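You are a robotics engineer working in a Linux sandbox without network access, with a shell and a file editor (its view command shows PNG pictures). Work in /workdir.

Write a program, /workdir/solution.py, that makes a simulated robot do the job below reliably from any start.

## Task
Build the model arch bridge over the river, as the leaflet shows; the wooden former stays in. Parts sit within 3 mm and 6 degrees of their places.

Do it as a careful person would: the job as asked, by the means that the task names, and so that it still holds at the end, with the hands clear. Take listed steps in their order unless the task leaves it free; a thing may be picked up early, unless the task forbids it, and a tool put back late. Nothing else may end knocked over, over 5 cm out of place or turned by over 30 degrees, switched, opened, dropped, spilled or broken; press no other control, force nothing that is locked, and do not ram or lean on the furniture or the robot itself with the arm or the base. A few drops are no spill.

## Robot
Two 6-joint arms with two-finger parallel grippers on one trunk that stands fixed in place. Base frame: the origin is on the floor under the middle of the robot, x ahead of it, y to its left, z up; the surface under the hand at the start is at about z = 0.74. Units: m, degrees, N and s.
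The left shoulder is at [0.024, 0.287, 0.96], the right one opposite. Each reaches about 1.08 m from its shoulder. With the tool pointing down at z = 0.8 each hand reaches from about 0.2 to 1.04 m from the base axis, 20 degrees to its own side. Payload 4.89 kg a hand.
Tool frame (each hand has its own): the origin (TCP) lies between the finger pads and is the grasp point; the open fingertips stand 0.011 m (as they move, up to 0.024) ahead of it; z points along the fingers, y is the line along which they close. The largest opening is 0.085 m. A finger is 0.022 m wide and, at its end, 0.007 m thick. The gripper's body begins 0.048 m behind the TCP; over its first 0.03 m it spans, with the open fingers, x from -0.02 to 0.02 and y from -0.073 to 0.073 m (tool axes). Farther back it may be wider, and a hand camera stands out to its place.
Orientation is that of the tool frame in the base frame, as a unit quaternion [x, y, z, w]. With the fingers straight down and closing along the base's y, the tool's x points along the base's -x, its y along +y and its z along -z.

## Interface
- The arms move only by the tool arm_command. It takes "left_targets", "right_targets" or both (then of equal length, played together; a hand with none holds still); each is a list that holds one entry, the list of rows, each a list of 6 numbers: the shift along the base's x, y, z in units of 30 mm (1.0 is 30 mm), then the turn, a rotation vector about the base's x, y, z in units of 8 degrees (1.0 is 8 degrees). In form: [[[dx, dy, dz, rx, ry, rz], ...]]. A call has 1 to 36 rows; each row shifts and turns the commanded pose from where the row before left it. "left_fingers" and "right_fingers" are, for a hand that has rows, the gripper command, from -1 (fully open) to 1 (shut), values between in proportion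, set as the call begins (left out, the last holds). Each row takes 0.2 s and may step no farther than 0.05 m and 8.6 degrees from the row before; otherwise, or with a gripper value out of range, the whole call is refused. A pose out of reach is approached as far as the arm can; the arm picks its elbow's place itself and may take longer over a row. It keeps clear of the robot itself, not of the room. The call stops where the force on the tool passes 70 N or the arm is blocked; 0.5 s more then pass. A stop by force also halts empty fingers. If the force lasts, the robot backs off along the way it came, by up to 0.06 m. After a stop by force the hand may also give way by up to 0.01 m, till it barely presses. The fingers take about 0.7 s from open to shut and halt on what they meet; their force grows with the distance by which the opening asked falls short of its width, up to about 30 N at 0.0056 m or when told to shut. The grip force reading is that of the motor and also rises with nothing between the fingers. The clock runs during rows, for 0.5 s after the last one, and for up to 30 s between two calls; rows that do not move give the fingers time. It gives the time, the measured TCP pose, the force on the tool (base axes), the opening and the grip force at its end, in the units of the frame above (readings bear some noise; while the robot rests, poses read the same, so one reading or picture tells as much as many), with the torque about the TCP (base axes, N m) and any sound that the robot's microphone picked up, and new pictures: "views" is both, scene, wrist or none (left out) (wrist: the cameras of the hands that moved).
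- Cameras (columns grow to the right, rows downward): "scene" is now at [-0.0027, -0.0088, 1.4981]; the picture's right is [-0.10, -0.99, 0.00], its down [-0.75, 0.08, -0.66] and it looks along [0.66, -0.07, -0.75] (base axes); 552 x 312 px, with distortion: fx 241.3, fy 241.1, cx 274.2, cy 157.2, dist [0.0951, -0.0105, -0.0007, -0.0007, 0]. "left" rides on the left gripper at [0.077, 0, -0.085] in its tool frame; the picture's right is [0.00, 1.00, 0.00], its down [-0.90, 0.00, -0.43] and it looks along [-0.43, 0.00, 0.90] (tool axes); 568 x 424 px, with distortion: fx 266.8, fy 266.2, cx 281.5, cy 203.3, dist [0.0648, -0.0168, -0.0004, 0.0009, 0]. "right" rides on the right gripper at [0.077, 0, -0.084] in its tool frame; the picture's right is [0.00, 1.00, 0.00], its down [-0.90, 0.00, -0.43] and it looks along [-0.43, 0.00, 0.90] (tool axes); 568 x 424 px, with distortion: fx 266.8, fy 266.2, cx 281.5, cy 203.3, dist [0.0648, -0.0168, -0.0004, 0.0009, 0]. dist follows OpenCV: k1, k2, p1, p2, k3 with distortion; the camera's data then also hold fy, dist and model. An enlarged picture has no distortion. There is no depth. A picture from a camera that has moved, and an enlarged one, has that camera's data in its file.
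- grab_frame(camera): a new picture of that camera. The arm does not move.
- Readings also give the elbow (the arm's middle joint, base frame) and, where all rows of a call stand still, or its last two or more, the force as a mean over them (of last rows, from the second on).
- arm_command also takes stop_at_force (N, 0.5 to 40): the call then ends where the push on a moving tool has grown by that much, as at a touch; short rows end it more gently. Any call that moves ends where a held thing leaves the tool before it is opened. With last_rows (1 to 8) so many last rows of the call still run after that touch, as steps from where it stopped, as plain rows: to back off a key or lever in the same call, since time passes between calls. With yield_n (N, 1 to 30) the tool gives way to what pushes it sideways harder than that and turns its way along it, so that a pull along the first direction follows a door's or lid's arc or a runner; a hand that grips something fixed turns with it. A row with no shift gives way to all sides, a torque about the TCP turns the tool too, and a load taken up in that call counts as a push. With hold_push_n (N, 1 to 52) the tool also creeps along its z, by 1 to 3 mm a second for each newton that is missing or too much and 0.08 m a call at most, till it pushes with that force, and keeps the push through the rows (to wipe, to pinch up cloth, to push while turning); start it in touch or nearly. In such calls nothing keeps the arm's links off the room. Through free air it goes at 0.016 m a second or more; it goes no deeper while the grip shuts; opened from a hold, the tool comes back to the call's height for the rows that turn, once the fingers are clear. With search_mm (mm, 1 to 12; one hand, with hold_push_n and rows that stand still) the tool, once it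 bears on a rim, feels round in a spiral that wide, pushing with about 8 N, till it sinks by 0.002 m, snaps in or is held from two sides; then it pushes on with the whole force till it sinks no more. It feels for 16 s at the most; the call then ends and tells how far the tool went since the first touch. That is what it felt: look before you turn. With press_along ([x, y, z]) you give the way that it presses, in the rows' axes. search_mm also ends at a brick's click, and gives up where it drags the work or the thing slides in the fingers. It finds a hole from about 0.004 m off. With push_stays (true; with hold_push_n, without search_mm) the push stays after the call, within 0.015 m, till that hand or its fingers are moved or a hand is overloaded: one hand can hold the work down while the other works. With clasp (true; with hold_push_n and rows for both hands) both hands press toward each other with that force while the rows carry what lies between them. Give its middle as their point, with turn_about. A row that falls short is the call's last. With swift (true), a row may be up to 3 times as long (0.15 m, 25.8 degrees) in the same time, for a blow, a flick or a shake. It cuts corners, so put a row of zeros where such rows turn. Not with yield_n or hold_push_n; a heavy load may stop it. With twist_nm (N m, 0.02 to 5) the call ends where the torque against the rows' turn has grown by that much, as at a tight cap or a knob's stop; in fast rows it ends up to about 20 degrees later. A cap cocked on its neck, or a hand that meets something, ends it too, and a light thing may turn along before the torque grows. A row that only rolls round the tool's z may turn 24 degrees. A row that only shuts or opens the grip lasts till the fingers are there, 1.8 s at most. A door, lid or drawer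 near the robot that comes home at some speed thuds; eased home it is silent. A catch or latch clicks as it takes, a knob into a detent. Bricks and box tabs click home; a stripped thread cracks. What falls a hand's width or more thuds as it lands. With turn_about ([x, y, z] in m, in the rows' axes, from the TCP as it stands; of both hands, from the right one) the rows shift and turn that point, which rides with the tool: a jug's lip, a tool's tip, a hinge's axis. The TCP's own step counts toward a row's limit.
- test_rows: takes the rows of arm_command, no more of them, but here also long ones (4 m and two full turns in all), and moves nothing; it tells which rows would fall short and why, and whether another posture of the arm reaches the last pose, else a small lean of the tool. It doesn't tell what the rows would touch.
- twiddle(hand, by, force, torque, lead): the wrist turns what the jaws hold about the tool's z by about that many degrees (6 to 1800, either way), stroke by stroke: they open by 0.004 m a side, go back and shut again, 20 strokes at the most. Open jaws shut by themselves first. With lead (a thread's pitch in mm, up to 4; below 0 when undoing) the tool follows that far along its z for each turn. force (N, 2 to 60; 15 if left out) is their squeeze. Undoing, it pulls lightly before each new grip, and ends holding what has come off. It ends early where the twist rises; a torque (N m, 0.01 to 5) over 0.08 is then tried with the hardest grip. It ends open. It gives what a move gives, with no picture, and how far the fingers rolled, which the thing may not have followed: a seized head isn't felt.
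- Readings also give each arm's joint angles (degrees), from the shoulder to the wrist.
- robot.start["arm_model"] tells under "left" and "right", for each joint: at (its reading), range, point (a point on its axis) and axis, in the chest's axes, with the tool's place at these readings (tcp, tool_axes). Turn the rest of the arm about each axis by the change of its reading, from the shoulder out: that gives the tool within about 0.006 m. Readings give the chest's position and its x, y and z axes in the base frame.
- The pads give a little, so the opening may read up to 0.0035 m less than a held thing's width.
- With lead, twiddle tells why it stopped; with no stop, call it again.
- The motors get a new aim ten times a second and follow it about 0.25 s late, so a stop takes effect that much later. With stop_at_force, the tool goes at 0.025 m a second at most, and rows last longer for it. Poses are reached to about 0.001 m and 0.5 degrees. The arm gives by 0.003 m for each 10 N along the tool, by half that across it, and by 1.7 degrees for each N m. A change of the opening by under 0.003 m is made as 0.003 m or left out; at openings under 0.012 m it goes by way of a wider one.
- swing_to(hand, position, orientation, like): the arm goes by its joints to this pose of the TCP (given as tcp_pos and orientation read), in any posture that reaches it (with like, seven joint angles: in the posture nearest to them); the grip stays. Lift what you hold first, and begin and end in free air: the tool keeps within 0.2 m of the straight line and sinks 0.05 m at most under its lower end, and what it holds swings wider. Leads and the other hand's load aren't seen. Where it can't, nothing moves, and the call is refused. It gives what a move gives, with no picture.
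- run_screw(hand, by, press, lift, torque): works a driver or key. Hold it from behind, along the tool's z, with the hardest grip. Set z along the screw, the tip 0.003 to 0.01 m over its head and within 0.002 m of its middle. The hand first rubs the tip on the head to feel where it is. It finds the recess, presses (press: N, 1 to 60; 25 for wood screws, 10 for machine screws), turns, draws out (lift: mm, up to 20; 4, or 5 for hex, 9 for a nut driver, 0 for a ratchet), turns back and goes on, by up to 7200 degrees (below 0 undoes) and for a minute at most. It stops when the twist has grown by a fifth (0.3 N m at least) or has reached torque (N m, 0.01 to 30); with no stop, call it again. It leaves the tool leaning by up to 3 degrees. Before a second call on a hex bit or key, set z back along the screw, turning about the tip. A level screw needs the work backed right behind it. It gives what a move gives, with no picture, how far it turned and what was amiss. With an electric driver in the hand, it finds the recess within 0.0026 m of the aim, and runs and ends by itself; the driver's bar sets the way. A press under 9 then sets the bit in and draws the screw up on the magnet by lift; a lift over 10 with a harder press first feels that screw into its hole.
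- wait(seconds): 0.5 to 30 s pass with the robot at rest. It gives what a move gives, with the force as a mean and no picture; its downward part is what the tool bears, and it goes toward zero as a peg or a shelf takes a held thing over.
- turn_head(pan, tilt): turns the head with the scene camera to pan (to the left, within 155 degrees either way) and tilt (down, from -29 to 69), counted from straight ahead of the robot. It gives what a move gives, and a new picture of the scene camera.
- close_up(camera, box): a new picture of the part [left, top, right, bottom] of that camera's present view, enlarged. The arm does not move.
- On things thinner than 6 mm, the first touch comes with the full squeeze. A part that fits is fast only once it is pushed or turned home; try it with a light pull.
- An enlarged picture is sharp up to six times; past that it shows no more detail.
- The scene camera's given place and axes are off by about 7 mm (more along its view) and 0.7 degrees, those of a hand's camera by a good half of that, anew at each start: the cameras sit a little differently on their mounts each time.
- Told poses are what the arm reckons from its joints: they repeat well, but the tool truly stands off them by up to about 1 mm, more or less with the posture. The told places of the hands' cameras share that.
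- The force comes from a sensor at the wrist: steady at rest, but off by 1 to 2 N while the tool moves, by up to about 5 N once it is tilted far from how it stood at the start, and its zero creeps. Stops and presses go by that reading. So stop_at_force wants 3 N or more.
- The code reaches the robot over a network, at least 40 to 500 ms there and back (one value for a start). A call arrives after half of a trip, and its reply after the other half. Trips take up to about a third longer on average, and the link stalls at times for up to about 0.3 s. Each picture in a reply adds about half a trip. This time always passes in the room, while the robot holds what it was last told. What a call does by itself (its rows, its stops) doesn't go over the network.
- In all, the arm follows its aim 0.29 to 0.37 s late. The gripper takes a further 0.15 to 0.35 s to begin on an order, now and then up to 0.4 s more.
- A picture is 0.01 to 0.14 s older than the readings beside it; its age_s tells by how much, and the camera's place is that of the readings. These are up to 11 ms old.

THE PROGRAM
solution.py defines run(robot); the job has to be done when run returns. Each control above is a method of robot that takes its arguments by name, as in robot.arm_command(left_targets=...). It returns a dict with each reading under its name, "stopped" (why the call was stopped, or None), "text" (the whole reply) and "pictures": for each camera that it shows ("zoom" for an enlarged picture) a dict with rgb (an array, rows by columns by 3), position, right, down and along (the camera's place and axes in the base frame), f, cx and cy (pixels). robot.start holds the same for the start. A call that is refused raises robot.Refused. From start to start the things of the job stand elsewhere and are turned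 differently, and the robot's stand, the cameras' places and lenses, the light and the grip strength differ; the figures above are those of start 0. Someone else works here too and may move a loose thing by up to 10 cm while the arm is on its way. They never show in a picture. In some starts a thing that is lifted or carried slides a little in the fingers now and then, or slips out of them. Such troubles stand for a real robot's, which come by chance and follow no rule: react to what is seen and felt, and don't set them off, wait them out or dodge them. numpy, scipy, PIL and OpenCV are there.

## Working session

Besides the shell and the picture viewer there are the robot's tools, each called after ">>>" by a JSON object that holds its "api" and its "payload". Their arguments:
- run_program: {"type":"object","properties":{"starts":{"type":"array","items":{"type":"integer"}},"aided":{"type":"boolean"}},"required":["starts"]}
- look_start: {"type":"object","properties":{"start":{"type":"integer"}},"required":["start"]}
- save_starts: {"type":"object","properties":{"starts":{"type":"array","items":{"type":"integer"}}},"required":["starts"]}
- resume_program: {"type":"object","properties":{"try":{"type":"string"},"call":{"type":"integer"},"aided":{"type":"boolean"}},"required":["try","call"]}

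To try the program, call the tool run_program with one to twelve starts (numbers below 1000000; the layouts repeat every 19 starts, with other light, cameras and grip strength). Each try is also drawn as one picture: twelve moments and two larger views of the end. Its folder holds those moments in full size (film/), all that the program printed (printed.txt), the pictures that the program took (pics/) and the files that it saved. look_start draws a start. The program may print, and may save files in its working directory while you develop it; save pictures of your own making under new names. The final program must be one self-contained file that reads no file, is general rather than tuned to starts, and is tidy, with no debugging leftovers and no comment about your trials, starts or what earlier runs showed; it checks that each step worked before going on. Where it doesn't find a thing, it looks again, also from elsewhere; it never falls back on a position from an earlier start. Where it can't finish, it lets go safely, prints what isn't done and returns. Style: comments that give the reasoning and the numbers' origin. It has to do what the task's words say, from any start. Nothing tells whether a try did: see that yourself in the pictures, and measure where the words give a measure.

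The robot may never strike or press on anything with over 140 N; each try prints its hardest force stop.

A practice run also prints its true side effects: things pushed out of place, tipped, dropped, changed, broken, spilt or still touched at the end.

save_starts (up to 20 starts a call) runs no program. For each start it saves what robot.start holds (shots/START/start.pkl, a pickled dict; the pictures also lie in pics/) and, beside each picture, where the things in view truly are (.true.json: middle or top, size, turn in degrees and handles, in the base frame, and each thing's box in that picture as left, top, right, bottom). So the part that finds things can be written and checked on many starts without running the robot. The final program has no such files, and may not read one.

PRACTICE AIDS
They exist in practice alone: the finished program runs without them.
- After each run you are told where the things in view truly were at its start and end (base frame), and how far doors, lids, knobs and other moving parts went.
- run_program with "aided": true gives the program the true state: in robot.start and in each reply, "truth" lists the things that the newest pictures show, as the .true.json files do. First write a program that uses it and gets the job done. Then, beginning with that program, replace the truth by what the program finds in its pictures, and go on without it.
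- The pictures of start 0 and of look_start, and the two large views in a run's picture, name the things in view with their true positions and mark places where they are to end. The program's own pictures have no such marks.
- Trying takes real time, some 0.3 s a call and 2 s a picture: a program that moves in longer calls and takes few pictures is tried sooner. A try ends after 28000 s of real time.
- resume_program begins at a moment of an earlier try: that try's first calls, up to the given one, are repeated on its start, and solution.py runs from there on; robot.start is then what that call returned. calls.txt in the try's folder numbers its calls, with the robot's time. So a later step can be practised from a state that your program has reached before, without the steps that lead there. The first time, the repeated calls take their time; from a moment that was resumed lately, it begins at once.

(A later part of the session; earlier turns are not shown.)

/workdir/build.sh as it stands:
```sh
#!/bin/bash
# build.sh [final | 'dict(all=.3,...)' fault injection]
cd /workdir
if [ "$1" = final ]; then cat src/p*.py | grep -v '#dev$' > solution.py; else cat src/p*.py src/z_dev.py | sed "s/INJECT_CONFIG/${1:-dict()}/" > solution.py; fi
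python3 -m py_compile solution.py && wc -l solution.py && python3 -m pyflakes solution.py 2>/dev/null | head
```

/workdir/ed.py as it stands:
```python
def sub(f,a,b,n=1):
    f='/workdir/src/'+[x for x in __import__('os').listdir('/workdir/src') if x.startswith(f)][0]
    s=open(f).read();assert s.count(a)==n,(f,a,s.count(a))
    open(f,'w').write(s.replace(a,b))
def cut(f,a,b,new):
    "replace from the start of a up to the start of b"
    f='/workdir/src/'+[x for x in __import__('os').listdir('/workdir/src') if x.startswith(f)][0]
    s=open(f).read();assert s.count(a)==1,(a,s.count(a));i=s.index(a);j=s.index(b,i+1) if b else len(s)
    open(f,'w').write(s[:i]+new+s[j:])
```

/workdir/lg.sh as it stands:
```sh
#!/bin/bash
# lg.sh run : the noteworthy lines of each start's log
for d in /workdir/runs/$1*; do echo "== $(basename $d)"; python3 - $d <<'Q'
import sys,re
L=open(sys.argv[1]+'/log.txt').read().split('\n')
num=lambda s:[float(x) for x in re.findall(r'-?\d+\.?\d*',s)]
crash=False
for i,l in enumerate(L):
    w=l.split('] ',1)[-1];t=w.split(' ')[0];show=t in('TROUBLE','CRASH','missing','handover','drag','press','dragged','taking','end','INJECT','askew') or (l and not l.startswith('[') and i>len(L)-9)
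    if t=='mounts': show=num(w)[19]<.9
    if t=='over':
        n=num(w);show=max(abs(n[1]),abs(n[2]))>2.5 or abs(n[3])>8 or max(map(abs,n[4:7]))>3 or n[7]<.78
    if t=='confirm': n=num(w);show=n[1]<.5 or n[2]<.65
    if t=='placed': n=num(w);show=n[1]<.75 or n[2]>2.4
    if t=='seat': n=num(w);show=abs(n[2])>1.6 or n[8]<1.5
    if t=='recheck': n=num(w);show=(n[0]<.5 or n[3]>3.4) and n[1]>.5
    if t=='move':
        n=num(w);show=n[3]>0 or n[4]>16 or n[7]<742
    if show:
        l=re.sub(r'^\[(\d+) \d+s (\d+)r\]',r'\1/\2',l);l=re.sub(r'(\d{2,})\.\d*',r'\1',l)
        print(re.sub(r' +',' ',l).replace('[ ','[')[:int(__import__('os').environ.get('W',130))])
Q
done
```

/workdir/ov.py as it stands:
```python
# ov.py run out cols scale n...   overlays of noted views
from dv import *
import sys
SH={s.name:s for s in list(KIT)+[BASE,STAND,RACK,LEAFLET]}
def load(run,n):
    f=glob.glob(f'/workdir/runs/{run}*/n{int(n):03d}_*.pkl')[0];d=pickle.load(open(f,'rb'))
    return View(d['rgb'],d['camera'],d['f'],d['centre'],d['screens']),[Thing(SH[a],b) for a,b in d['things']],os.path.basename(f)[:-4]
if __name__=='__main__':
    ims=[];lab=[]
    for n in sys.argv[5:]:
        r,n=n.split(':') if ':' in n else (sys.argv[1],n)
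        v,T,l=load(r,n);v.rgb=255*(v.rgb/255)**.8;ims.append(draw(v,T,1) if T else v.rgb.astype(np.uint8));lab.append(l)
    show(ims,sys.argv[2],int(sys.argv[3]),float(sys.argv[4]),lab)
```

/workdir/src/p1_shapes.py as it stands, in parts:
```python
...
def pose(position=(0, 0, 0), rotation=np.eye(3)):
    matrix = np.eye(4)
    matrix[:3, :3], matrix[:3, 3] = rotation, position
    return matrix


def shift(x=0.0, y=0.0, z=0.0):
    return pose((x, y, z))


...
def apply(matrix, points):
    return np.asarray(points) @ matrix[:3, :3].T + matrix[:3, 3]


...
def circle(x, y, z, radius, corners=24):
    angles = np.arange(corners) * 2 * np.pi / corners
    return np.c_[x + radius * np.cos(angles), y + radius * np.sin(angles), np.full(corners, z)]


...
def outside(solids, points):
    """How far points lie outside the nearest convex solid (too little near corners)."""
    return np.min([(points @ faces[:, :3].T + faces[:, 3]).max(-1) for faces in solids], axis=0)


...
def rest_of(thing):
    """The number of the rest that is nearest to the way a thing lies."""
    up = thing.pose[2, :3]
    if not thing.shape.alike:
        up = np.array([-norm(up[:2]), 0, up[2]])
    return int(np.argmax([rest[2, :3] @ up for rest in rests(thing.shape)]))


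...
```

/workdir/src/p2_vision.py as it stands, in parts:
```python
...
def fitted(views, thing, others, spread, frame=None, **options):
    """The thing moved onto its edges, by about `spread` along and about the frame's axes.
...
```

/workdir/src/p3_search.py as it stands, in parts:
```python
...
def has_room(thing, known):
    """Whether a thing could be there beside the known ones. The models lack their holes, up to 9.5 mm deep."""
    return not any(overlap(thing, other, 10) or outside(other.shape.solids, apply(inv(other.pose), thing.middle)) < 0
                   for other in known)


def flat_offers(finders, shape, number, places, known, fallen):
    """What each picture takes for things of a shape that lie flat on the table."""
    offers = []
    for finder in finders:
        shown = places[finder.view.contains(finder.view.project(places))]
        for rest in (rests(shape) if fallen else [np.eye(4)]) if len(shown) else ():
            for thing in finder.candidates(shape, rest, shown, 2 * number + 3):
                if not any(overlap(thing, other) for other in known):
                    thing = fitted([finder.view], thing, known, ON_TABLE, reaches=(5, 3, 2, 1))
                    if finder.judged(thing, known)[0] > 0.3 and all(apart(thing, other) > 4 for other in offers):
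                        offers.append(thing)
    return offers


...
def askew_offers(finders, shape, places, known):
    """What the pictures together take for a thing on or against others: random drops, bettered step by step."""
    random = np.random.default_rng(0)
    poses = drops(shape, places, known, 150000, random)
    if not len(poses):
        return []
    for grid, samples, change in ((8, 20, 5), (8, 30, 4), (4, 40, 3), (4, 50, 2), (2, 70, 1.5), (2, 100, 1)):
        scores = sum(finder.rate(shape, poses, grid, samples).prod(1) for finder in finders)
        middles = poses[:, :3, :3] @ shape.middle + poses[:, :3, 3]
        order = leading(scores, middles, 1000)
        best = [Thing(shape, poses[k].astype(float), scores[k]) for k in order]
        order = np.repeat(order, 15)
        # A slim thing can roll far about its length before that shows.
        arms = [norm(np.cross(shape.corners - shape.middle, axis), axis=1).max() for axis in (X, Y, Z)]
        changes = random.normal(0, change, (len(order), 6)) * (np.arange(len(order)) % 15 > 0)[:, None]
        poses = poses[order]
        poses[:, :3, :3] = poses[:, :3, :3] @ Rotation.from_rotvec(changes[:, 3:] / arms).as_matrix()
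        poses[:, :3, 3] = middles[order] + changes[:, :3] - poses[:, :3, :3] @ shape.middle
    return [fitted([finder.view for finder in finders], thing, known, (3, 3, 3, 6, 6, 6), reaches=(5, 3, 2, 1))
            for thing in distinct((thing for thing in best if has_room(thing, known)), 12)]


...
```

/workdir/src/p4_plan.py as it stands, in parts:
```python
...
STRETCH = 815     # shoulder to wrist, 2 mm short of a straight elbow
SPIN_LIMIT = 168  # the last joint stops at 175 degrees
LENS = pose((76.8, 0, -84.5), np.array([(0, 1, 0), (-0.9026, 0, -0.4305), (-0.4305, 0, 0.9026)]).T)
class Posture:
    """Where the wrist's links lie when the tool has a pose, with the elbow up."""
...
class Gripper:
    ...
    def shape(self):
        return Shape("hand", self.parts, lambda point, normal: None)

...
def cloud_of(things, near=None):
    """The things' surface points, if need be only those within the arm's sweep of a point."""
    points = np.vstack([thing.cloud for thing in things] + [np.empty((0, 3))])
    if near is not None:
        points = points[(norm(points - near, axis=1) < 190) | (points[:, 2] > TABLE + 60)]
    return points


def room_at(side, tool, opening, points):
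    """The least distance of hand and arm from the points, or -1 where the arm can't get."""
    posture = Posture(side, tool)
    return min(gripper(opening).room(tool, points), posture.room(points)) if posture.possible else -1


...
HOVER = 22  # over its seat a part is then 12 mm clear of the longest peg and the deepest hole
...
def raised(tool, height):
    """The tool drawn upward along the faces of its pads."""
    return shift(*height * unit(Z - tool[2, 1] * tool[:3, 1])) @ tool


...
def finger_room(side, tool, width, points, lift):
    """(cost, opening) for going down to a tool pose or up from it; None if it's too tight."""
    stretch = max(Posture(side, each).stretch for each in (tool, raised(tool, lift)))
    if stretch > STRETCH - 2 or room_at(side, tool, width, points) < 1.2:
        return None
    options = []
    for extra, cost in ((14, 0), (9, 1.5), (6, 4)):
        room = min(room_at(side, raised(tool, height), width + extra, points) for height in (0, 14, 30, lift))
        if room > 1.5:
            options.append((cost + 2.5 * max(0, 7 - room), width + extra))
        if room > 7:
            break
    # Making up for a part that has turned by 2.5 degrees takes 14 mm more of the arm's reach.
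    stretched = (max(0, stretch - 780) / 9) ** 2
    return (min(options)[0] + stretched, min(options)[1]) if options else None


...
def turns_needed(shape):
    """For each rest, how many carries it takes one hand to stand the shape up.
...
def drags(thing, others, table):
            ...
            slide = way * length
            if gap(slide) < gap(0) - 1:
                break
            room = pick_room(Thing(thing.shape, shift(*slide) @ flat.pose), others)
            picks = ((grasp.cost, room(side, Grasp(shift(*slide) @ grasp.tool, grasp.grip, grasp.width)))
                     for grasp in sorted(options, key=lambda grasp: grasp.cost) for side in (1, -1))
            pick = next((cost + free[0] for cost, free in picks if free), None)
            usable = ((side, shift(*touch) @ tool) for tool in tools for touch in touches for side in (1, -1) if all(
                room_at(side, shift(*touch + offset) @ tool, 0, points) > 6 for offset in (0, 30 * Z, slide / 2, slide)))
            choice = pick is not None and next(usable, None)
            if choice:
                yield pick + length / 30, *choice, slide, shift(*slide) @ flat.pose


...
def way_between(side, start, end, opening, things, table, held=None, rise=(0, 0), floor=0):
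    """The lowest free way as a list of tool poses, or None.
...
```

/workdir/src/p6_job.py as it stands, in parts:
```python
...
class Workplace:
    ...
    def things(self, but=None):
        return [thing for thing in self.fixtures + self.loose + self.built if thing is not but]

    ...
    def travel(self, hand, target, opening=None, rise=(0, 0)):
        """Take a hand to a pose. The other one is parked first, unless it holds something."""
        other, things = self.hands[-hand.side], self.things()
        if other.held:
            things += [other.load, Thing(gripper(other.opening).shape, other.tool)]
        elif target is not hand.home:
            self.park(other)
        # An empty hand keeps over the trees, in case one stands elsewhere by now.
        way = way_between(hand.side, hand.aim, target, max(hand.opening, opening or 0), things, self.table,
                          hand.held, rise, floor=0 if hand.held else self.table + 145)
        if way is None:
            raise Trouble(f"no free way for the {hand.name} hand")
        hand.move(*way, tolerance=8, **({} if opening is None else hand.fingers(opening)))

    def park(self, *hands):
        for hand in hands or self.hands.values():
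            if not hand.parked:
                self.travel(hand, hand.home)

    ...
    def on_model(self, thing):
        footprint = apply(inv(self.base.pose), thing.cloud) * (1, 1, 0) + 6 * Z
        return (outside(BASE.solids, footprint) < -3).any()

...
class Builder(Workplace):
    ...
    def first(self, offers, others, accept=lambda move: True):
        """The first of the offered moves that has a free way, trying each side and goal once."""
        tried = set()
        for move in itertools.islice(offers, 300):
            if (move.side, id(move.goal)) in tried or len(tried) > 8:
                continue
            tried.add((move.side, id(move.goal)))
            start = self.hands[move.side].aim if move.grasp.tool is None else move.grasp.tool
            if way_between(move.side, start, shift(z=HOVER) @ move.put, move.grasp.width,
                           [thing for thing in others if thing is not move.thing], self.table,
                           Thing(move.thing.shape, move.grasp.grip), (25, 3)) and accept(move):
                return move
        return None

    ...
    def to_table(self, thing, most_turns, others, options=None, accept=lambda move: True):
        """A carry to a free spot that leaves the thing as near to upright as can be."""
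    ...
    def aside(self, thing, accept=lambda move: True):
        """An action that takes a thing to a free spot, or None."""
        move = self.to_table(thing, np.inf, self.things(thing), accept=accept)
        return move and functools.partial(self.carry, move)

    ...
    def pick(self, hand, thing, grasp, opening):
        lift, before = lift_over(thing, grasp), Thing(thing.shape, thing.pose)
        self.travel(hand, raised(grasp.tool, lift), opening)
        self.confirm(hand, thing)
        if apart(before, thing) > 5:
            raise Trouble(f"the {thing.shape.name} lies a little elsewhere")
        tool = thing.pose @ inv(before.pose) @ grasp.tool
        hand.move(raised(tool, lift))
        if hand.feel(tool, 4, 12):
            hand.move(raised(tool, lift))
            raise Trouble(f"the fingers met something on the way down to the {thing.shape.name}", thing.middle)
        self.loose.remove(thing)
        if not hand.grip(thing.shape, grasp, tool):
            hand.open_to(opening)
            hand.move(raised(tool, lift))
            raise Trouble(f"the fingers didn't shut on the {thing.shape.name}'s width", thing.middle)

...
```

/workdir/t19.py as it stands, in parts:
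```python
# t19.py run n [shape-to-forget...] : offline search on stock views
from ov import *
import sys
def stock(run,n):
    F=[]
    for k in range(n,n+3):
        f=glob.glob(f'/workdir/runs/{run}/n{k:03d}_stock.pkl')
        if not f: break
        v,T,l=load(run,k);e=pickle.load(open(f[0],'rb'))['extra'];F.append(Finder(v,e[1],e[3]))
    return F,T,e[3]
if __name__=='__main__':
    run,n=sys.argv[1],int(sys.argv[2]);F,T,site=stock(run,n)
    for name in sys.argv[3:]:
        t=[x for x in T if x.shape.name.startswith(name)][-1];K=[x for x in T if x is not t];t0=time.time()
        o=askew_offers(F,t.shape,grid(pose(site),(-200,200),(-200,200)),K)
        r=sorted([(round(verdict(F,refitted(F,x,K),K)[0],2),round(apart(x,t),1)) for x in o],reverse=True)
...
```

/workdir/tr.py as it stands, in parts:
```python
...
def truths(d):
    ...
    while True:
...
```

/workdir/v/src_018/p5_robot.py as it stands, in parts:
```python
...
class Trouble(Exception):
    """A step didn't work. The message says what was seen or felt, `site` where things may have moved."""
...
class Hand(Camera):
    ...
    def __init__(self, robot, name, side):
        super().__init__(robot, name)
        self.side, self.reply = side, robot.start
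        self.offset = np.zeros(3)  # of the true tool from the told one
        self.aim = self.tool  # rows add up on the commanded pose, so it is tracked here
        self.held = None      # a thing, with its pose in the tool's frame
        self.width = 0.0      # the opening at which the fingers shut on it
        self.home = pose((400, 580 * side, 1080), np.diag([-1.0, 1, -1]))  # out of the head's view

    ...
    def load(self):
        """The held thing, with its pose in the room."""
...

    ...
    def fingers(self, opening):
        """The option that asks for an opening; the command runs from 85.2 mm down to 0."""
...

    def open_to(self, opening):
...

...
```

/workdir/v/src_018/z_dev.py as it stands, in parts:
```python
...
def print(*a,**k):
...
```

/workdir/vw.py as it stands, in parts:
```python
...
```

```bash
cd /workdir && python3 - <<'Q'
from ed import *
cut('p6','''        # An empty hand keeps over the trees''','''    def park(self''','''        widest = max(hand.opening, opening or 0)
        # An empty hand keeps over the trees, in case one stands elsewhere by now.
        way = way_between(hand.side, hand.aim, target, widest, things, self.table,
                          hand.held, rise, floor=0 if hand.held else self.table + 145)
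        came_from, hand.came_from = hand.came_from, None
        if way is None and (hand.held or came_from is None):
            raise Trouble(f"no free way for the {hand.name} hand")
        if way is None:  # from a tight spot, it goes back the way it came
            hand.move(came_from, tolerance=8)
            return self.travel(hand, target, opening, rise)
        if widest > hand.opening + 5 and room_at(hand.side, hand.aim, widest, cloud_of(things)) < 8:
            hand.move(way[0], tolerance=8)  # clear of things before the fingers spread
        hand.move(*way, tolerance=8, **({} if opening is None else hand.fingers(opening)))
        hand.came_from = way[-2]

''')
sub('p5','''        self.home = pose(''','''        self.came_from = None  # the last corner of its last way
        self.home = pose(''')
sub('p4','''                room_at(side, shift(*touch + offset) @ tool, 0, points) > 6 for offset in (0, 30 * Z, slide / 2, slide)))''',
'''                room_at(side, shift(*touch + offset) @ tool, 0, points) > 6
                for offset in (0, 45 * Z, slide / 2, slide, slide + 45 * Z)))''')
sub('p4','''    stretch = max(Posture(side, each).stretch for each in (tool, raised(tool, lift)))
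    if stretch > STRETCH - 2 or room_at(side, tool, width, points) < 1.2:
''','''    postures = [Posture(side, each) for each in (tool, raised(tool, lift))]
    stretch, spin = np.max([(posture.stretch, abs(posture.spin)) for posture in postures], axis=0)
    # Some of the arm's range is kept for corrections.
    if stretch > STRETCH - 2 or spin > SPIN_LIMIT - 4 or room_at(side, tool, width, points) < 1.2:
''')
sub('p4','SPIN_LIMIT = 168  #','SPIN_LIMIT = 172  #')
cut('p6','''        """The first of the offered moves''','''            start = self.hands''','''        """The first of the offered moves that has a free way. Of much the same moves only one is tried."""
        tried = set()
        for move in itertools.islice(offers, 1000):
            kind = move.thing, move.side, id(move.goal), *move.put[:2, 0].round()
            if len(tried) > 10:
                break
            if kind in tried:
                continue
            tried.add(kind)
''')
sub('p6','''        """An action that takes a thing to a free spot, or None."""
        move = self.to_table(thing, np.inf, self.things(thing), accept=accept)
''','''        """An action that takes a thing to a free spot, or None. Only off the model may it be tipped for that."""
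        most_turns = np.inf if self.on_model(thing) else turns_needed(thing.shape)[rest_of(thing)]
        move = self.to_table(thing, most_turns, self.things(thing), accept=accept)
''')
sub('p6','''        hand.open_to(opening)
        hand.move(raised(hand.aim, HOVER + 25))
''','''        hand.open_to(hand.width + 4)  # the pads still keep a tree from tipping while it settles
        hand.open_to(opening)
        hand.move(raised(hand.aim, HOVER + 25))
''')
sub('p3','''def flat_offers(''','''def propped(thing, known, table):
    """Whether a thing's middle lies over what it touches, give or take the errors of seeing."""
    cloud = thing.cloud
    gaps = [outside(other.shape.solids, apply(inv(other.pose), cloud)) for other in known
            if norm(other.middle - thing.middle) < other.shape.radius + thing.shape.radius + 6]
    touching = cloud[np.min([cloud[:, 2] - table, *gaps], axis=0) < 6]
    return ((touching - thing.middle) @ circle(0, 0, 0, 1, 8).T).max(0, initial=-9).min() > -8


def flat_offers(''')
sub('p3','''    return [fitted([finder.view for finder in finders], thing, known, (3, 3, 3, 6, 6, 6), reaches=(5, 3, 2, 1))
            for thing in distinct((thing for thing in best if has_room(thing, known)), 12)]''',
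'''    possible = (thing for thing in best if has_room(thing, known) and propped(thing, known, places[0, 2]))
    return [fitted([finder.view for finder in finders], thing, known, (3, 3, 3, 6, 6, 6), reaches=(5, 3, 2, 1))
            for thing in distinct(possible, 12)]''')
Q
python3 - <<'Q'
from dv import *
import pickle,glob
for f in sorted(glob.glob('shots/*/start.pkl'))[:6]:
    s=pickle.load(open(f,'rb'))
    for n,side in(('left',1),('right',-1)):
        t=pose(1000*np.array(s[n+'_tcp_pos']),Rotation.from_quat(s[n+'_orientation']).as_matrix());print(round(Posture(side,t).spin,1),s[n+'_joint angles'][-1],end=' | ')
Q
echo; (P=1 python3 t21.py 019_start24:129 019_start24:72 019_start24:84 019_start24:104 019_start24:109 > v/a.txt &  python3 t21.py $(cat v/cases.txt | head -32) > v/b.txt; wait); cat v/a.txt; grep -v "new: unbuilt: missing: $" v/b.txt
```

```text
-15.0 15.0 | -15.5 -15.5 | -11.0 11.0 | -14.0 -14.0 | -11.6 11.6 | 4.4 4.5 | -17.1 17.0 | -15.4 -15.5 | -7.4 7.4 | 6.7 6.7 | -10.3 10.3 | -3.4 -3.4 | 
019_start24:129 4s new: tree 0.90 [862. -76. 796.] r0; unbuilt: tree missing: carry tree -1 2 [860. -72. 744.] 4s
019_start24:72 20s new: parapet 0.68 [863.  67. 764.] r0; unbuilt: missing: carry parapet -1 26 [626. 280. 740.] 16s
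019_start24:84 22s new: parapet 0.74 [565. 240. 751.] r2; unbuilt: missing: carry parapet -1 8 [826.  20. 836.] 7s
019_start24:104 23s new: parapet 0.75 [565. 240. 751.] r2; unbuilt: missing: handover 1 10s
019_start24:109 21s new: parapet 0.76 [561. 238. 751.] r2; unbuilt: missing: handover 1 10s
015_start12:46 13s new: arch segm 0.84 [658.  47. 749.] r0; unbuilt: missing: 
015_start14:31 14s new: arch segm 0.72 [747.  45. 749.] r0; unbuilt: missing: 
015_start14:96 13s new: tree 0.70 [ 548. -118.  755.] r1; unbuilt: missing: 
016_start23:16 38s new: abutment 0.88 [ 720. -196.  765.] r0; spandrel 0.80 [ 813. -223.  763.] r0; unbuilt: missing: 
016_start23:32 21s new: former 0.91 [682.  -4. 770.] r0; unbuilt: missing: 
016_start23:57 14s new: arch segm 0.86 [806.  -3. 813.] r0; unbuilt: missing: 
016_start23:82 22s new: parapet 0.84 [806.  44. 851.] r0; unbuilt: missing: 
016_start25:26 20s new: former 0.81 [877. 230. 756.] r2; unbuilt: missing: 
016_start25:39 18s new: former 0.89 [513. 326. 789.] r1; unbuilt: missing: 
016_start25:64 13s new: arch segm 0.82 [769.  96. 812.] r0; unbuilt: missing: 
016_start25:74 14s new: keystone 0.79 [681. 117. 749.] r0; unbuilt: missing: 
016_start25:98 41s new: deck 0.90 [667. 102. 792.] r0; arch segm 0.93 [770.  43. 813.] r0; keystone 0.90 [891.  94. 749.] r3; unbuilt: arch s arch s keysto missing: arch s 
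016_start25:127 26s new: arch segm 0.85 [770.  43. 813.] r0; keystone 0.92 [890.  96. 749.] r3; unbuilt: arch s arch s keysto missing: arch s 
016_start26:26 17s new: abutment 0.80 [740. 147. 765.] r0; unbuilt: missing: 
016_start26:36 17s new: former 0.93 [806. -30. 780.] r0; unbuilt: missing: 
016_start26:49 12s new: arch segm 0.87 [548. -20. 749.] r3; unbuilt: missing: 
016_start26:54 12s new: arch segm 0.88 [697.  10. 749.] r0; unbuilt: missing: 
016_start26:78 14s new: keystone 0.92 [806. -30. 819.] r0; unbuilt: missing: 
016_start27:16 12s new: tree 0.77 [619. -11. 754.] r1; unbuilt: missing: 
016_start27:21 17s new: abutment 0.76 [564. 230. 762.] r3; unbuilt: missing: 
016_start27:31 20s new: abutment 0.78 [492. 275. 762.] r3; unbuilt: missing: 
016_start27:53 14s new: keystone 0.87 [671. 181. 749.] r0; arch segm 0.91 [675. 239. 749.] r3; unbuilt: missing: 
016_start27:82 15s new: keystone 0.85 [671. 181. 749.] r0; unbuilt: missing: 
```

```bash
cd /workdir && cp -r src v/src_020 && ./build.sh 'dict(deck=.2,parapet=1,tree=.6,at=(.1,.9),seed=3)'
```

```text
2217 solution.py
```

>>> {"api": "run_program", "payload": {"starts": [37,38,39,40], "aided": true}}

```text
start 37: the program ran to its end; ended at 1431 s after 530 calls; force stops 0; side effects: none; picture: runs/020_start37/film.png
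truly, at the start (base frame, m): brick abutment middle [0.546, 0.176, 0.765], turned -162.0 degrees; curved brick spandrel middle [0.829, 0.344, 0.763], turned -165.0 degrees; brick abutment middle [0.578, -0.109, 0.765], turned 35.0 degrees; curved brick spandrel middle [0.783, -0.1, 0.763], turned 116.0 degrees; wooden arch former middle [0.646, 0.194, 0.77], turned -66.0 degrees; brick arch segment middle [0.686, 0.383, 0.749], turned 171.0 degrees; brick arch segment middle [0.663, -0.11, 0.749], turned -118.0 degrees; brick arch segment middle [0.942, 0.253, 0.749], turned -141.0 degrees; brick arch segment middle [0.708, 0.302, 0.749], turned 52.0 degrees; keystone middle [0.615, 0.081, 0.749], turned -150.0 degrees; road deck middle [0.941, 0.092, 0.746], turned -92.0 degrees; parapet wall middle [0.819, 0.406, 0.751], turned -2.0 degrees; parapet wall middle [0.881, -0.186, 0.751], turned 3.0 degrees; model poplar tree middle [0.862, 0.268, 0.791], turned 111.0 degrees; model poplar tree middle [0.989, -0.136, 0.791], turned -165.0 degrees; plastered partition middle [0.711, -0.283, 0.79], turned -90.0 degrees
truly, at the end (base frame, m): brick abutment middle [0.805, 0.2, 0.773], turned 90.0 degrees; curved brick spandrel middle [0.806, 0.052, 0.815], turned -90.0 degrees; brick abutment middle [0.806, 0.04, 0.773], turned -90.0 degrees; curved brick spandrel middle [0.806, 0.188, 0.815], turned 90.0 degrees; wooden arch former middle [0.806, 0.12, 0.78], turned 90.0 degrees; brick arch segment middle [0.807, 0.093, 0.813], turned -90.0 degrees; brick arch segment middle [0.806, 0.072, 0.797], turned 90.0 degrees; brick arch segment middle [0.806, 0.147, 0.813], turned -90.0 degrees; brick arch segment middle [0.806, 0.168, 0.797], turned -90.0 degrees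; keystone middle [0.807, 0.12, 0.819], turned -90.0 degrees; road deck middle [0.806, 0.12, 0.834], turned -90.0 degrees; parapet wall middle [0.786, 0.12, 0.846], turned -90.0 degrees; parapet wall middle [0.826, 0.12, 0.846], turned 90.0 degrees; model poplar tree middle [0.859, 0.028, 0.795], turned 134.0 degrees

start 38: the program ran to its end; ended at 6038 s after 1783 calls; force stops 0; side effects: ab tree0 on the floor; picture: runs/020_start38/film.png
truly, at the start (base frame, m): brick abutment middle [0.473, 0.123, 0.765], turned 152.0 degrees; curved brick spandrel middle [0.68, 0.181, 0.763], turned 87.0 degrees; brick abutment middle [0.565, -0.105, 0.765], turned -105.0 degrees; curved brick spandrel middle [0.678, -0.23, 0.763], turned 115.0 degrees; wooden arch former middle [0.78, 0.179, 0.77], turned -20.0 degrees; brick arch segment middle [0.594, 0.007, 0.749], turned 33.0 degrees; brick arch segment middle [0.601, -0.184, 0.749], turned 153.0 degrees; brick arch segment middle [0.511, -0.005, 0.749], turned -88.0 degrees; brick arch segment middle [0.592, 0.194, 0.749], turned 162.0 degrees; keystone middle [0.617, 0.092, 0.749], turned -25.0 degrees; road deck middle [0.83, -0.026, 0.746], turned -93.0 degrees; parapet wall middle [0.744, 0.27, 0.751], turned -6.0 degrees; parapet wall middle [0.789, -0.354, 0.751], turned -11.0 degrees; model poplar tree middle [0.89, -0.173, 0.791], turned 177.0 degrees; model poplar tree middle [0.571, -0.252, 0.791], turned 131.0 degrees; plastered partition middle [0.611, -0.433, 0.79], turned -90.0 degrees
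truly, at the end (base frame, m): brick abutment middle [0.705, 0.049, 0.773], turned 90.0 degrees; curved brick spandrel middle [0.706, 0.037, 0.815], turned 90.0 degrees; brick abutment middle [0.706, -0.11, 0.773], turned -90.0 degrees; curved brick spandrel middle [0.706, -0.099, 0.815], turned -89.0 degrees; wooden arch former middle [0.706, -0.03, 0.78], turned 90.0 degrees; brick arch segment middle [0.707, -0.079, 0.797], turned -90.0 degrees; brick arch segment middle [0.706, -0.004, 0.813], turned -90.0 degrees; brick arch segment middle [0.706, -0.057, 0.813], turned -90.0 degrees; brick arch segment middle [0.705, 0.018, 0.797], turned 90.0 degrees; keystone middle [0.707, -0.031, 0.819], turned -90.0 degrees; road deck middle [0.705, -0.031, 0.834], turned 90.0 degrees; parapet wall middle [0.725, -0.031, 0.846], turned -90.0 degrees; parapet wall middle [0.685, -0.03, 0.846], turned -90.0 degrees; model poplar tree middle [0.918, 0.905, 0.015], turned 164.0 degrees; door panel middle [0.611, -0.523, 0.775], turned -90.0 degrees; plastered partition middle [0.611, -0.433, 0.79], turned -90.0 degrees
Not done: 1 x tree.

start 39: the program ran to its end; ended at 1202 s after 443 calls; force stops 0; side effects: none; picture: runs/020_start39/film.png
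truly, at the start (base frame, m): brick abutment middle [0.61, 0.156, 0.765], turned 146.0 degrees; curved brick spandrel middle [0.767, 0.154, 0.763], turned 5.0 degrees; brick abutment middle [0.441, -0.334, 0.765], turned 38.0 degrees; curved brick spandrel middle [0.673, -0.265, 0.763], turned 105.0 degrees; wooden arch former middle [0.74, 0.221, 0.77], turned 6.0 degrees; brick arch segment middle [0.448, -0.159, 0.749], turned 133.0 degrees; brick arch segment middle [0.542, -0.059, 0.749], turned 10.0 degrees; brick arch segment middle [0.529, 0.122, 0.749], turned 105.0 degrees; brick arch segment middle [0.479, -0.01, 0.749], turned 98.0 degrees; keystone middle [0.549, -0.177, 0.749], turned 37.0 degrees; road deck middle [0.784, -0.018, 0.746], turned -86.0 degrees; parapet wall middle [0.683, 0.267, 0.751], turned 3.0 degrees; parapet wall middle [0.778, -0.363, 0.751], turned 179.0 degrees; model poplar tree middle [0.592, -0.243, 0.791], turned 99.0 degrees; model poplar tree middle [0.797, -0.218, 0.791], turned -81.0 degrees; plastered partition middle [0.561, -0.433, 0.79], turned -90.0 degrees
truly, at the end (base frame, m): brick abutment middle [0.656, 0.05, 0.773], turned 90.0 degrees; curved brick spandrel middle [0.656, -0.098, 0.815], turned -90.0 degrees; brick abutment middle [0.656, -0.11, 0.773], turned -90.0 degrees; curved brick spandrel middle [0.656, 0.038, 0.815], turned 90.0 degrees; wooden arch former middle [0.656, -0.03, 0.78], turned -90.0 degrees; brick arch segment middle [0.655, -0.057, 0.813], turned 90.0 degrees; brick arch segment middle [0.656, -0.079, 0.797], turned -90.0 degrees; brick arch segment middle [0.656, 0.018, 0.797], turned -90.0 degrees; brick arch segment middle [0.657, -0.003, 0.813], turned -90.0 degrees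; keystone middle [0.656, -0.03, 0.819], turned 90.0 degrees; road deck middle [0.656, -0.03, 0.834], turned -90.0 degrees; parapet wall middle [0.676, -0.03, 0.846], turned -90.0 degrees; parapet wall middle [0.635, -0.03, 0.846], turned 90.0 degrees; model poplar tree middle [0.71, -0.122, 0.795], turned 141.0 degrees; model poplar tree middle [0.71, 0.062, 0.795], turned 40.0 degrees; door panel middle [0.561, -0.523, 0.775], turned -90.0 degrees

start 40: the program ran to its end; ended at 1250 s after 462 calls; force stops 0; side effects: none; picture: runs/020_start40/film.png
truly, at the start (base frame, m): brick abutment middle [0.528, 0.152, 0.765], turned -94.0 degrees; curved brick spandrel middle [0.737, 0.322, 0.763], turned 107.0 degrees; brick abutment middle [0.635, -0.05, 0.765], turned 92.0 degrees; curved brick spandrel middle [0.711, -0.091, 0.763], turned -84.0 degrees; wooden arch former middle [0.84, 0.353, 0.77], turned -179.0 degrees; brick arch segment middle [0.552, 0.387, 0.749], turned 31.0 degrees; brick arch segment middle [0.63, 0.293, 0.749], turned -175.0 degrees; brick arch segment middle [0.607, 0.068, 0.749], turned 101.0 degrees; brick arch segment middle [0.557, -0.022, 0.749], turned -153.0 degrees; keystone middle [0.505, 0.277, 0.749], turned 94.0 degrees; road deck middle [0.843, 0.178, 0.746], turned 98.0 degrees; parapet wall middle [0.812, 0.409, 0.751], turned -10.0 degrees; parapet wall middle [0.767, -0.186, 0.751], turned -4.0 degrees; model poplar tree middle [0.497, -0.088, 0.791], turned -9.0 degrees; model poplar tree middle [0.585, 0.162, 0.791], turned 10.0 degrees; plastered partition middle [0.611, -0.283, 0.79], turned -90.0 degrees
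truly, at the end (base frame, m): brick abutment middle [0.706, 0.2, 0.773], turned 90.0 degrees; curved brick spandrel middle [0.706, 0.052, 0.815], turned -90.0 degrees; brick abutment middle [0.706, 0.04, 0.773], turned -90.0 degrees; curved brick spandrel middle [0.706, 0.189, 0.815], turned 90.0 degrees; wooden arch former middle [0.706, 0.12, 0.78], turned -90.0 degrees; brick arch segment middle [0.706, 0.072, 0.797], turned 90.0 degrees; brick arch segment middle [0.706, 0.093, 0.813], turned 90.0 degrees; brick arch segment middle [0.706, 0.147, 0.813], turned -90.0 degrees; brick arch segment middle [0.706, 0.168, 0.797], turned 90.0 degrees; keystone middle [0.706, 0.12, 0.819], turned -90.0 degrees; road deck middle [0.706, 0.12, 0.834], turned -90.0 degrees; parapet wall middle [0.726, 0.12, 0.846], turned -90.0 degrees; parapet wall middle [0.686, 0.12, 0.846], turned 90.0 degrees; model poplar tree middle [0.76, 0.212, 0.795], turned 69.0 degrees; model poplar tree middle [0.76, 0.028, 0.795], turned 131.0 degrees; door panel middle [0.611, -0.373, 0.775], turned -90.0 degrees
```

```bash
cd /workdir; python3 tr.py 020; ./lg.sh 020 | awk '/^== /{n=0} n++<60'
```

```text
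020_start37 ab0.7 ab0.5 sp0.5 sp0.5 fo0.5 se0.5 se0.9 se0.8 se1.4 ke1.4 de0.5 wa0.5 wa0.5 tr0.8 tr0.7/1
020_start38 ab1.0 ab0.5 sp0.8 sp0.8 fo0.5 se0.7 se1.4 se0.5 se0.4 ke1.6 de1.0 wa1.0 wa0.7 tr0.8/1 tr99.0
020_start39 ab0.5 ab0.5 sp0.5 sp0.5 fo0.5 se0.5 se0.4 se1.5 se0.6 ke0.5 de0.5 wa0.5 wa0.7 tr0.5 tr0.5/1
020_start40 ab0.5 ab0.5 sp1.3 sp0.5 fo0.5 se0.5 se0.9 se0.8 se0.4 ke0.5 de0.5 wa0.5 wa0.5 tr0.5 tr0.5/1
== 020_start37
93/246 TROUBLE the former is no longer in the fingers
109/287 missing #29 former 0.83 [658 225 756]; [4]
109/288 move former left [658 224 756] 4 27 to [518 240 783] [-0.2 -0.52 -0.83] [0.1 0.83 -0.55] 73 73
124/330 move former left [548 240 788] 5 10 to [805 119 750] [-0.81 -0. -0.59] [0. 0.44 -0.9 ] 46 46
277/677 INJECT parapet [789 153 875] 18 24
279/680 TROUBLE the parapet is no longer in the fingers
293/724 missing #83 parapet 0.86 [789 144 852]; [0]
293/726 move parapet left [788 144 851 ] 0 4.00 to [565 140 740] [0.01 0. -1. ] [0. -0. -1.] 22 22
366/929 INJECT tree [859 227 876] 32 47
368/931 TROUBLE the tree is no longer in the fingers
384/962 missing #105 tree 0.73 [956 109 754]; [1]
384/989 move tree right [989 -136 791] 0 7.87 to [645 -99 740] [0.35 0.2 -0.91] [0.35 -0.2 -0.91] 43 43
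423/1090 move tree left [956 108 754] 1 9.29 to [625 147 752] [0.1 -0.39 -0.91] [-0.27 -0.33 -0.9 ] 43 43
439/1131 move tree left [607 99 754 ] 1 14 to [605 140 740] [0.37 0.72 -0.58] [0.48 0.28 -0.83] 43 43
461/1178 TROUBLE the tree is no longer in the fingers
477/1205 missing #127 []
481/1212 missing #128 tree 0.73 [529 -94 754]; [1]
481/1228 move tree right [528 -93 754] 1 15 to [565 -119 740 ] [-0.27 -0.77 -0.58] [0.39 0.39 -0.83] 43 43
483/1240 confirm #129 0.37 0.97 [-0.01 0.46 -0.04]
530/1325 end 15
== 020_start38
91/264 seat [0.2 -0.06 -0.48 -0.13 -0.02 0.19] [0.2 -0.7 1.2]
191/526 TROUBLE the spandrel is no longer in the fingers
207/573 missing #59 spandrel 0.84 [709 -218 761]; [3]
224/629 move spandrel right [708 -217 761] 3 29 to [504 -110 781 ] [-0.45 -0.33 -0.83] [0.82 -0. -0.57] 50 50
230/642 TROUBLE the spandrel is no longer in the fingers
251/704 missing #69 spandrel 0.86 [690 -207 759]; [2]
251/713 move spandrel right [690 -207 758] 2 33 to [504 -110 786] [-0.15 -0.54 -0.83] [0. 0.83 -0.56] 57 57
259/751 over #71 [-0.48 0.89 0.29 0.16 -0.03 0.09] 0.73
266/769 move spandrel right [505 -98 781] 7 19 to [704 -98 791] [-0.01 -0.71 -0.71] [-0. -0.71 -0.71] 57 57
280/815 seat [0.85 1.16 7.07 0.05 0.12 0.19] [0.6 0.2 1.2]
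315/915 INJECT parapet [787 -354 820] 3 29
317/917 TROUBLE the parapet is no longer in the fingers
337/963 missing #90 parapet 0.81 [790 -356 750]; [0]
379/1081 INJECT tree [669 -183 935] 12 23
381/1084 TROUBLE the tree is no longer in the fingers
398/1114 missing #105 tree 0.74 [707 -238 754]; [1]
404/1146 TROUBLE the tree is no longer in the fingers
423/1180 missing #110 tree 0.67 [875 -4. 754]; [1]
423/1190 move tree right [706 -237 753] 1 26 to [544 -249 739] [-0.69 0.14 -0.71] [-0.59 0.34 -0.73] 43 43
429/1208 TROUBLE the tree is no longer in the fingers
447/1238 missing #115 tree 0.69 [695 -192 754]; [1]
447/1250 move tree left [872 -4.52 753 ] 1 50 to [625 229 739] [0.1 -0.56 -0.82] [0.21 0.78 -0.59] 38 43
449/1263 confirm #116 0.49 0.98 [2.55 1.1 -0.09]
457/1280 seat [0.17 -0.35 0.97 0.31 -0.16 -0.07] [0.5 1.2 -0.1]
462/1285 confirm #119 0.00 0.12 [-6.45 1.49 -0.36]
462/1285 TROUBLE the tree isn't where it was thought to be
478/1315 missing #123 []
482/1323 missing #124 []
487/1336 missing #125 []
493/1357 missing #126 tree 0.47 [764 -91 775]; [0]
493/1377 move tree right [763 -90 775] 0 51 to [504 -89 739 ] [-0.37 -0.19 -0.91] [0.26 -0.46 -0.85] 35 43
495/1394 confirm #127 0.43 0.50 [-6.83 -2.6 35]
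495/1394 TROUBLE the tree isn't where it was thought to be
509/1423 missing #131 []
513/1431 missing #132 []
518/1444 missing #133 []
524/1463 missing #134 []
530/1482 missing #135 []
536/1501 missing #136 []
542/1519 missing #137 []
548/1538 missing #138 []
548/1550 missing #139 []
553/1566 missing #140 []
558/1580 missing #141 tree 0.49 [757 -89 778]; [0]
558/1619 move tree left [694 -192 753] 1 28 to [537 -198 751] [0.8 0.12 -0.59] [0.03 -0.82 -0.58] 38 43
576/1696 move tree right [543 -249 753 ] 1 24 to [524 -209 739] [-0.18 0.54 -0.82] [-0.21 0.78 -0.59] 43 43
589/1740 seat [0.54 -0.55 1.55 -0.11 0.13 0. ] [-1. -0.4 0.6]
611/1921 drag tree left [761 -80 851] [0. 0. -1.] [14 13 0. ]
617/1952 confirm #155 0.12 0.28 [0.86 -2.79 17]
617/1952 TROUBLE the tree isn't where it was thought to be
632/1991 missing #159 []
636/1999 missing #160 []
641/2012 missing #161 []
647/2033 missing #162 []
653/2053 missing #163 []
659/2074 missing #164 []
665/2092 missing #165 []
671/2108 missing #166 []
676/2117 missing #167 []
== 020_start39
243/644 INJECT parapet [758 -298 875] 9 24
245/647 TROUBLE the parapet is no longer in the fingers
265/705 missing #74 parapet 0.75 [789 -354 744]; [1]
281/774 handover parapet right [788 -354 743 ] [433 184 897] [60 -11 20] [-5.56 0. 31]
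301/826 taking #83 1.00 [-0.52 -1.08 0.17 0.06 0.03 0.32]
308/846 move parapet left [436 192 906] 1 2.44 to [455 230 740] False [-0.29 0. -0.96] 8.40 22
314/864 seat [0.19 -0.08 0.43 -0.06 0.03 0.17] [0.4 0. -0.1]
341/920 INJECT tree [690 15 936] 21 31
343/923 TROUBLE the tree is no longer in the fingers
360/950 missing #96 tree 0.68 [725 113 755]; [1]
360/958 move tree left [724 113 755] 1 23 to [575 230 740] [-0.18 -0.79 -0.59] [0.18 -0.66 -0.73] 43 43
443/1117 end 15
== 020_start40
173/446 confirm #50 0.06 0.02 [4.43 -0.1 -0.93]
173/446 TROUBLE the keystone isn't where it was thought to be
189/487 missing #54 keystone 0.92 [534 340 748]; [0]
247/635 INJECT deck [709 121 870] 32 37
249/638 TROUBLE the deck is no longer in the fingers
263/687 missing #74 deck 0.89 [707 121 842]; [0]
301/794 INJECT parapet [770 -186 820] 3 30
303/796 TROUBLE the parapet is no longer in the fingers
319/839 missing #87 parapet 0.77 [768 -191 743]; [1]
336/883 handover parapet right [767 -190 743] [445 314 831] [-60 11 23] [0. 0. 32]
354/918 taking #96 0.98 [0.82 0.39 0.25 0.03 -0.19 0.06]
361/932 move parapet left [446 321 840] 1 9.64 to [685 119 834] False [0. 0. -1.] 8.50 22
379/973 INJECT tree [584 -49 935] 12 28
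381/977 TROUBLE the tree is no longer in the fingers
398/1008 missing #105 tree 0.67 [628 -197 754]; [1]
415/1067 move tree left [628 -196 753] 1 14 to [545 -100 739] [0.29 -0.48 -0.83] [0.77 -0.21 -0.61] 43 43
418/1075 confirm #111 0.44 0.91 [0.63 1. 0.15]
462/1147 end 15
```

```bash
cd /workdir && cat > tt.py <<'Q'
# tt.py run name a b : truth trace
from tr import *
last=None
for c,k,t in truths('runs/'+sys.argv[1]):
    if int(sys.argv[3])<=c<=int(sys.argv[4]):
        s=[(tuple(int(round(v*1000)) for v in x['centre']),x['tilt']) for x in t if sys.argv[2] in x['name']]
        if s!=last and s: print(c,*s)
        last=s
Q
python3 tt.py 020_start38 tree 375 480; awk -F'[][ ]' '$2>=398 && $2<=462' runs/020_start38/log.txt | grep -v -E "recheck|stock|guides|overhead" | cut -c1-210 | sed 's/  */ /g'
```

```text
375 ((890, -173, 791), 0) ((571, -252, 791), 0)
378 ((890, -173, 791), 0) ((570, -253, 791), 1)
379 ((890, -173, 791), 0) ((670, -183, 936), 1)
380 ((890, -173, 791), 0) ((718, -179, 759), 101)
381 ((890, -173, 791), 0) ((708, -237, 755), 88)
403 ((890, -172, 791), 1) ((708, -237, 755), 88)
404 ((776, -14, 771), 101) ((708, -237, 755), 88)
405 ((875, -4, 755), 88) ((708, -237, 755), 88)
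428 ((875, -4, 755), 88) ((708, -236, 754), 88)
429 ((875, -4, 755), 88) ((696, -191, 755), 88)
430 ((875, -4, 755), 88) ((696, -192, 755), 88)
452 ((876, -4, 754), 88) ((696, -192, 755), 88)
453 ((627, 232, 812), 2) ((696, -192, 755), 88)
456 ((626, 230, 804), 1) ((696, -192, 755), 88)
457 ((626, 230, 791), 0) ((696, -192, 755), 88)
458 ((626, 230, 792), 1) ((696, -192, 755), 88)
459 ((864, 812, 18), 96) ((696, -192, 755), 88)
460 ((918, 905, 15), 88) ((696, -192, 755), 88)
[398 1190s 1114r] missing #105 tree 0.74 [ 707. -238. 754.]; [1]
[398 1190s 1124r] move tree right [ 889.5 -173.81 790.58] 0 1.52 to [ 758.56 -122.51 743.59] [ 0. -0. -1.] [-0. 0. -1.] 43.80 43.80
[400 1218s 1135r] confirm #106 0.76 1.00 [-0.43 1.01 0.79]
[403 1227s 1140r] shut 29.30 29.80 [-0.6 1. 1. ] [-0.43 0.14 0.37 0.15 -0.07 0.06]
[404 1234s 1146r] stopped right stopped in row 29 (right hand): the held thing left the tool; the comm [-0.3 1.3 0.1] [ 758.83 -122.55 884.86] 0.00
[404 1234s 1146r] TROUBLE the tree is no longer in the fingers
[423 1276s 1180r] missing #110 tree 0.67 [875. -4. 754.]; [1]
[423 1276s 1190r] move tree right [ 706.63 -237.79 753.83] 1 26.37 to [ 544.09 -249.72 739.59] [-0.69 0.14 -0.71] [-0.59 0.34 -0.73] 43.80 43.80
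[425 1305s 1201r] confirm #111 0.65 0.92 [0.68 0.46 0.15]
[428 1313s 1205r] shut 29.60 29.80 [0.4 0.6 0.4] [ 0.55 0.26 0.23 -0.12 0.25 -0.05]
[429 1316s 1208r] stopped right stopped in row 13 (right hand): the held thing left the tool; the comm [0.8 1.2 0.6] [ 669.53 -244.45 805.76] 0.00
[429 1316s 1208r] TROUBLE the tree is no longer in the fingers
[447 1352s 1238r] missing #115 tree 0.69 [ 695. -192. 754.]; [1]
[447 1352s 1250r] move tree left [872.23 -4.52 753.9 ] 1 50.27 to [625.85 229.98 739.59] [ 0.1 -0.56 -0.82] [ 0.21 0.78 -0.59] 38.80 43.80
[449 1385s 1263r] confirm #116 0.49 0.98 [ 2.55 1.1 -0.09]
[452 1392s 1267r] shut 29.30 29.80 [ 0.5 -0.1 1.1] [ 0.01 0.1 0.37 -0.12 0.03 0.48]
[455 1399s 1274r] over #117 [ 0.15 -2.1 0.5 0.75 -1.1 2.58] 0.99
[457 1408s 1280r] stopped left stopped in row 25 (left hand): the force on the tool changed by as muc [0.8 2. 2.5] [619.97 206.55 811.34] 28.30
[457 1408s 1280r] seat [ 0.17 -0.35 0.97 0.31 -0.16 -0.07] [ 0.5 1.2 -0.1]
[462 1416s 1285r] confirm #119 0.00 0.12 [-6.45 1.49 -0.36]
[462 1416s 1285r] TROUBLE the tree isn't where it was thought to be
```

```bash
cd /workdir && python3 ov.py 020_start38 v/o.png 3 1.0 116 117 118 106 111 119; grep -E "shut|stopped|over " runs/020_start38/log.txt | sed 's/  */ /g' | cut -c1-170 | head -70 | tail -42
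```

```text
[124 379s 349r] over #36 [ 0.14 -0.62 -0.78 -0.04 -1.9 0.44] 0.96
[137 416s 387r] shut 43.10 43.20 [ 0. -0.3 0.9] [-0.04 0.48 0.84 0.3 -0.13 0.05]
[140 420s 395r] over #41 [ 0.43 -0.59 -0.69 0.11 0.48 0.07] 0.94
[155 469s 438r] shut 43.10 43.20 [0.2 1.6 1. ] [ 0.65 -0.33 -0.17 -0.02 -0.11 -0.08]
[161 487s 460r] over #46 [ 2.02 -0.28 5.22 -0.1 2.19 -0.06] 0.94
[174 520s 489r] shut 46.00 46.10 [0.6 0.8 1.8] [ 0.5 0.05 0.61 0.02 0.11 -0. ]
[177 524s 496r] over #51 [ 1.09 -0.36 -1.94 0.02 0.47 0.22] 0.88
[190 556s 523r] shut 43.50 43.40 [-0.4 0.7 0. ] [ 0.21 -0.28 0.64 -0.32 0.34 -0.06]
[191 559s 526r] stopped right stopped in row 10 (right hand): the held thing left the tool; the comm [-0.6 0.9 -0.7] [ 678.33 -203.05 859.36] 8.40
[213 636s 600r] shut 43.50 43.40 [0. 0.2 0.5] [-0.06 -0.74 -0.47 -0.16 0. -0.12]
[216 640s 607r] over #61 [ 0.46 -0.11 -0.17 0.16 0.13 0. ] 0.92
[229 674s 640r] shut 36.50 36.50 [1.4 0.9 0.4] [ 0.25 0.19 -0.56 -0.14 -0.09 -0.09]
[230 676s 642r] stopped right stopped in row 5 (right hand): the held thing left the tool; the comma [ 1.3 1. -0.7] [ 713.43 -218.15 848.66] 0.00
[256 768s 737r] shut 43.10 43.40 [ 0.7 1.2 -0.5] [ 0.03 0.48 0.16 -0.05 -0.13 0.01]
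[259 775s 751r] over #71 [-0.48 0.89 0.29 0.16 -0.03 0.09] 0.73
[274 825s 787r] shut 43.10 43.40 [ 1.7 0.9 -0.2] [-0.48 -0.09 -0.34 -0.18 0.26 0.02]
[278 835s 805r] over #75 [ 0.2 0.25 2.29 -0.14 2.6 0.28] 0.83
[280 844s 815r] stopped right stopped in row 17 (right hand): the force on the tool changed by as mu [2.1 1.6 0.4] [706.43 -99.45 832.16] 43.10
[283 846s 822r] over #77 [ 0.08 0.02 -0.01 -0.09 -0.2 0.17] 0.82
[285 857s 834r] stopped right stopped in row 24 (right hand): the force on the tool changed by as mu [1.9 1.6 0.7] [ 705.63 -100.95 826.16] 43.10
[297 888s 859r] shut 55.30 55 [-0.6 0.5 1. ] [-0.86 0.07 0.67 -0. -0.16 -0.14]
[301 898s 872r] over #82 [-0.04 0.7 -0.51 -0.15 0.02 -0.31] 0.86
[314 948s 913r] shut 8.40 8.50 [0.4 1.2 0.8] [ 0.18 -0.41 -0.43 0.01 0.11 0.29]
[342 1040s 995r] shut 8.40 8.50 [-0.9 0.8 1.4] [-0.11 -0.15 -0.54 0.35 0.1 -0.24]
[345 1046s 1002r] over #92 [-0.01 -0.41 -0.24 0.19 -0.13 0.23] 0.88
[359 1092s 1037r] shut 8.40 8.50 [-0.1 0.4 0.4] [-0.07 0.15 0.31 0.39 -0.04 -0.18]
[362 1099s 1046r] over #97 [ 0.22 0.02 -0.46 0.31 -0.25 0.19] 0.89
[378 1145s 1078r] shut 29.30 29.80 [0.3 0.6 1.3] [-0.24 -0.06 -0.34 0.06 0.1 0.06]
[403 1227s 1140r] shut 29.30 29.80 [-0.6 1. 1. ] [-0.43 0.14 0.37 0.15 -0.07 0.06]
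[404 1234s 1146r] stopped right stopped in row 29 (right hand): the held thing left the tool; the comm [-0.3 1.3 0.1] [ 758.83 -122.55 884.86] 0.00
[428 1313s 1205r] shut 29.60 29.80 [0.4 0.6 0.4] [ 0.55 0.26 0.23 -0.12 0.25 -0.05]
[429 1316s 1208r] stopped right stopped in row 13 (right hand): the held thing left the tool; the comm [0.8 1.2 0.6] [ 669.53 -244.45 805.76] 0.00
[452 1392s 1267r] shut 29.30 29.80 [ 0.5 -0.1 1.1] [ 0.01 0.1 0.37 -0.12 0.03 0.48]
[455 1399s 1274r] over #117 [ 0.15 -2.1 0.5 0.75 -1.1 2.58] 0.99
[457 1408s 1280r] stopped left stopped in row 25 (left hand): the force on the tool changed by as muc [0.8 2. 2.5] [619.97 206.55 811.34] 28.30
[563 1783s 1642r] shut 29.60 29.80 [2. 0. 1.4] [ 0.25 0.16 -0.27 -0.37 -0.24 -0.12]
[569 1802s 1661r] over #143 [ 1.09 0.29 -0.23 0.22 -0.66 -0.31] 0.96
[583 1870s 1723r] shut 29.60 29.80 [-1.4 0.6 1.5] [ 0.02 -0.39 0.37 0.04 0.09 0.03]
[587 1880s 1734r] over #147 [ 0.65 -0.11 -0.58 -0.1 0.23 1.03] 0.96
[589 1889s 1740r] stopped right stopped in row 23 (right hand): the force on the tool changed by as mu [-2.3 1.2 1.9] [ 529.73 -227.95 809.26] 29.60
[599 1928s 1776r] shut 29.60 29.80 [-0.5 0.8 0.8] [0.01 0.76 0.39 0.07 0.05 0.04]
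[603 1940s 1789r] over #151 [-0.12 -0.32 -0.01 0.69 0.3 -0.16] 0.89
```

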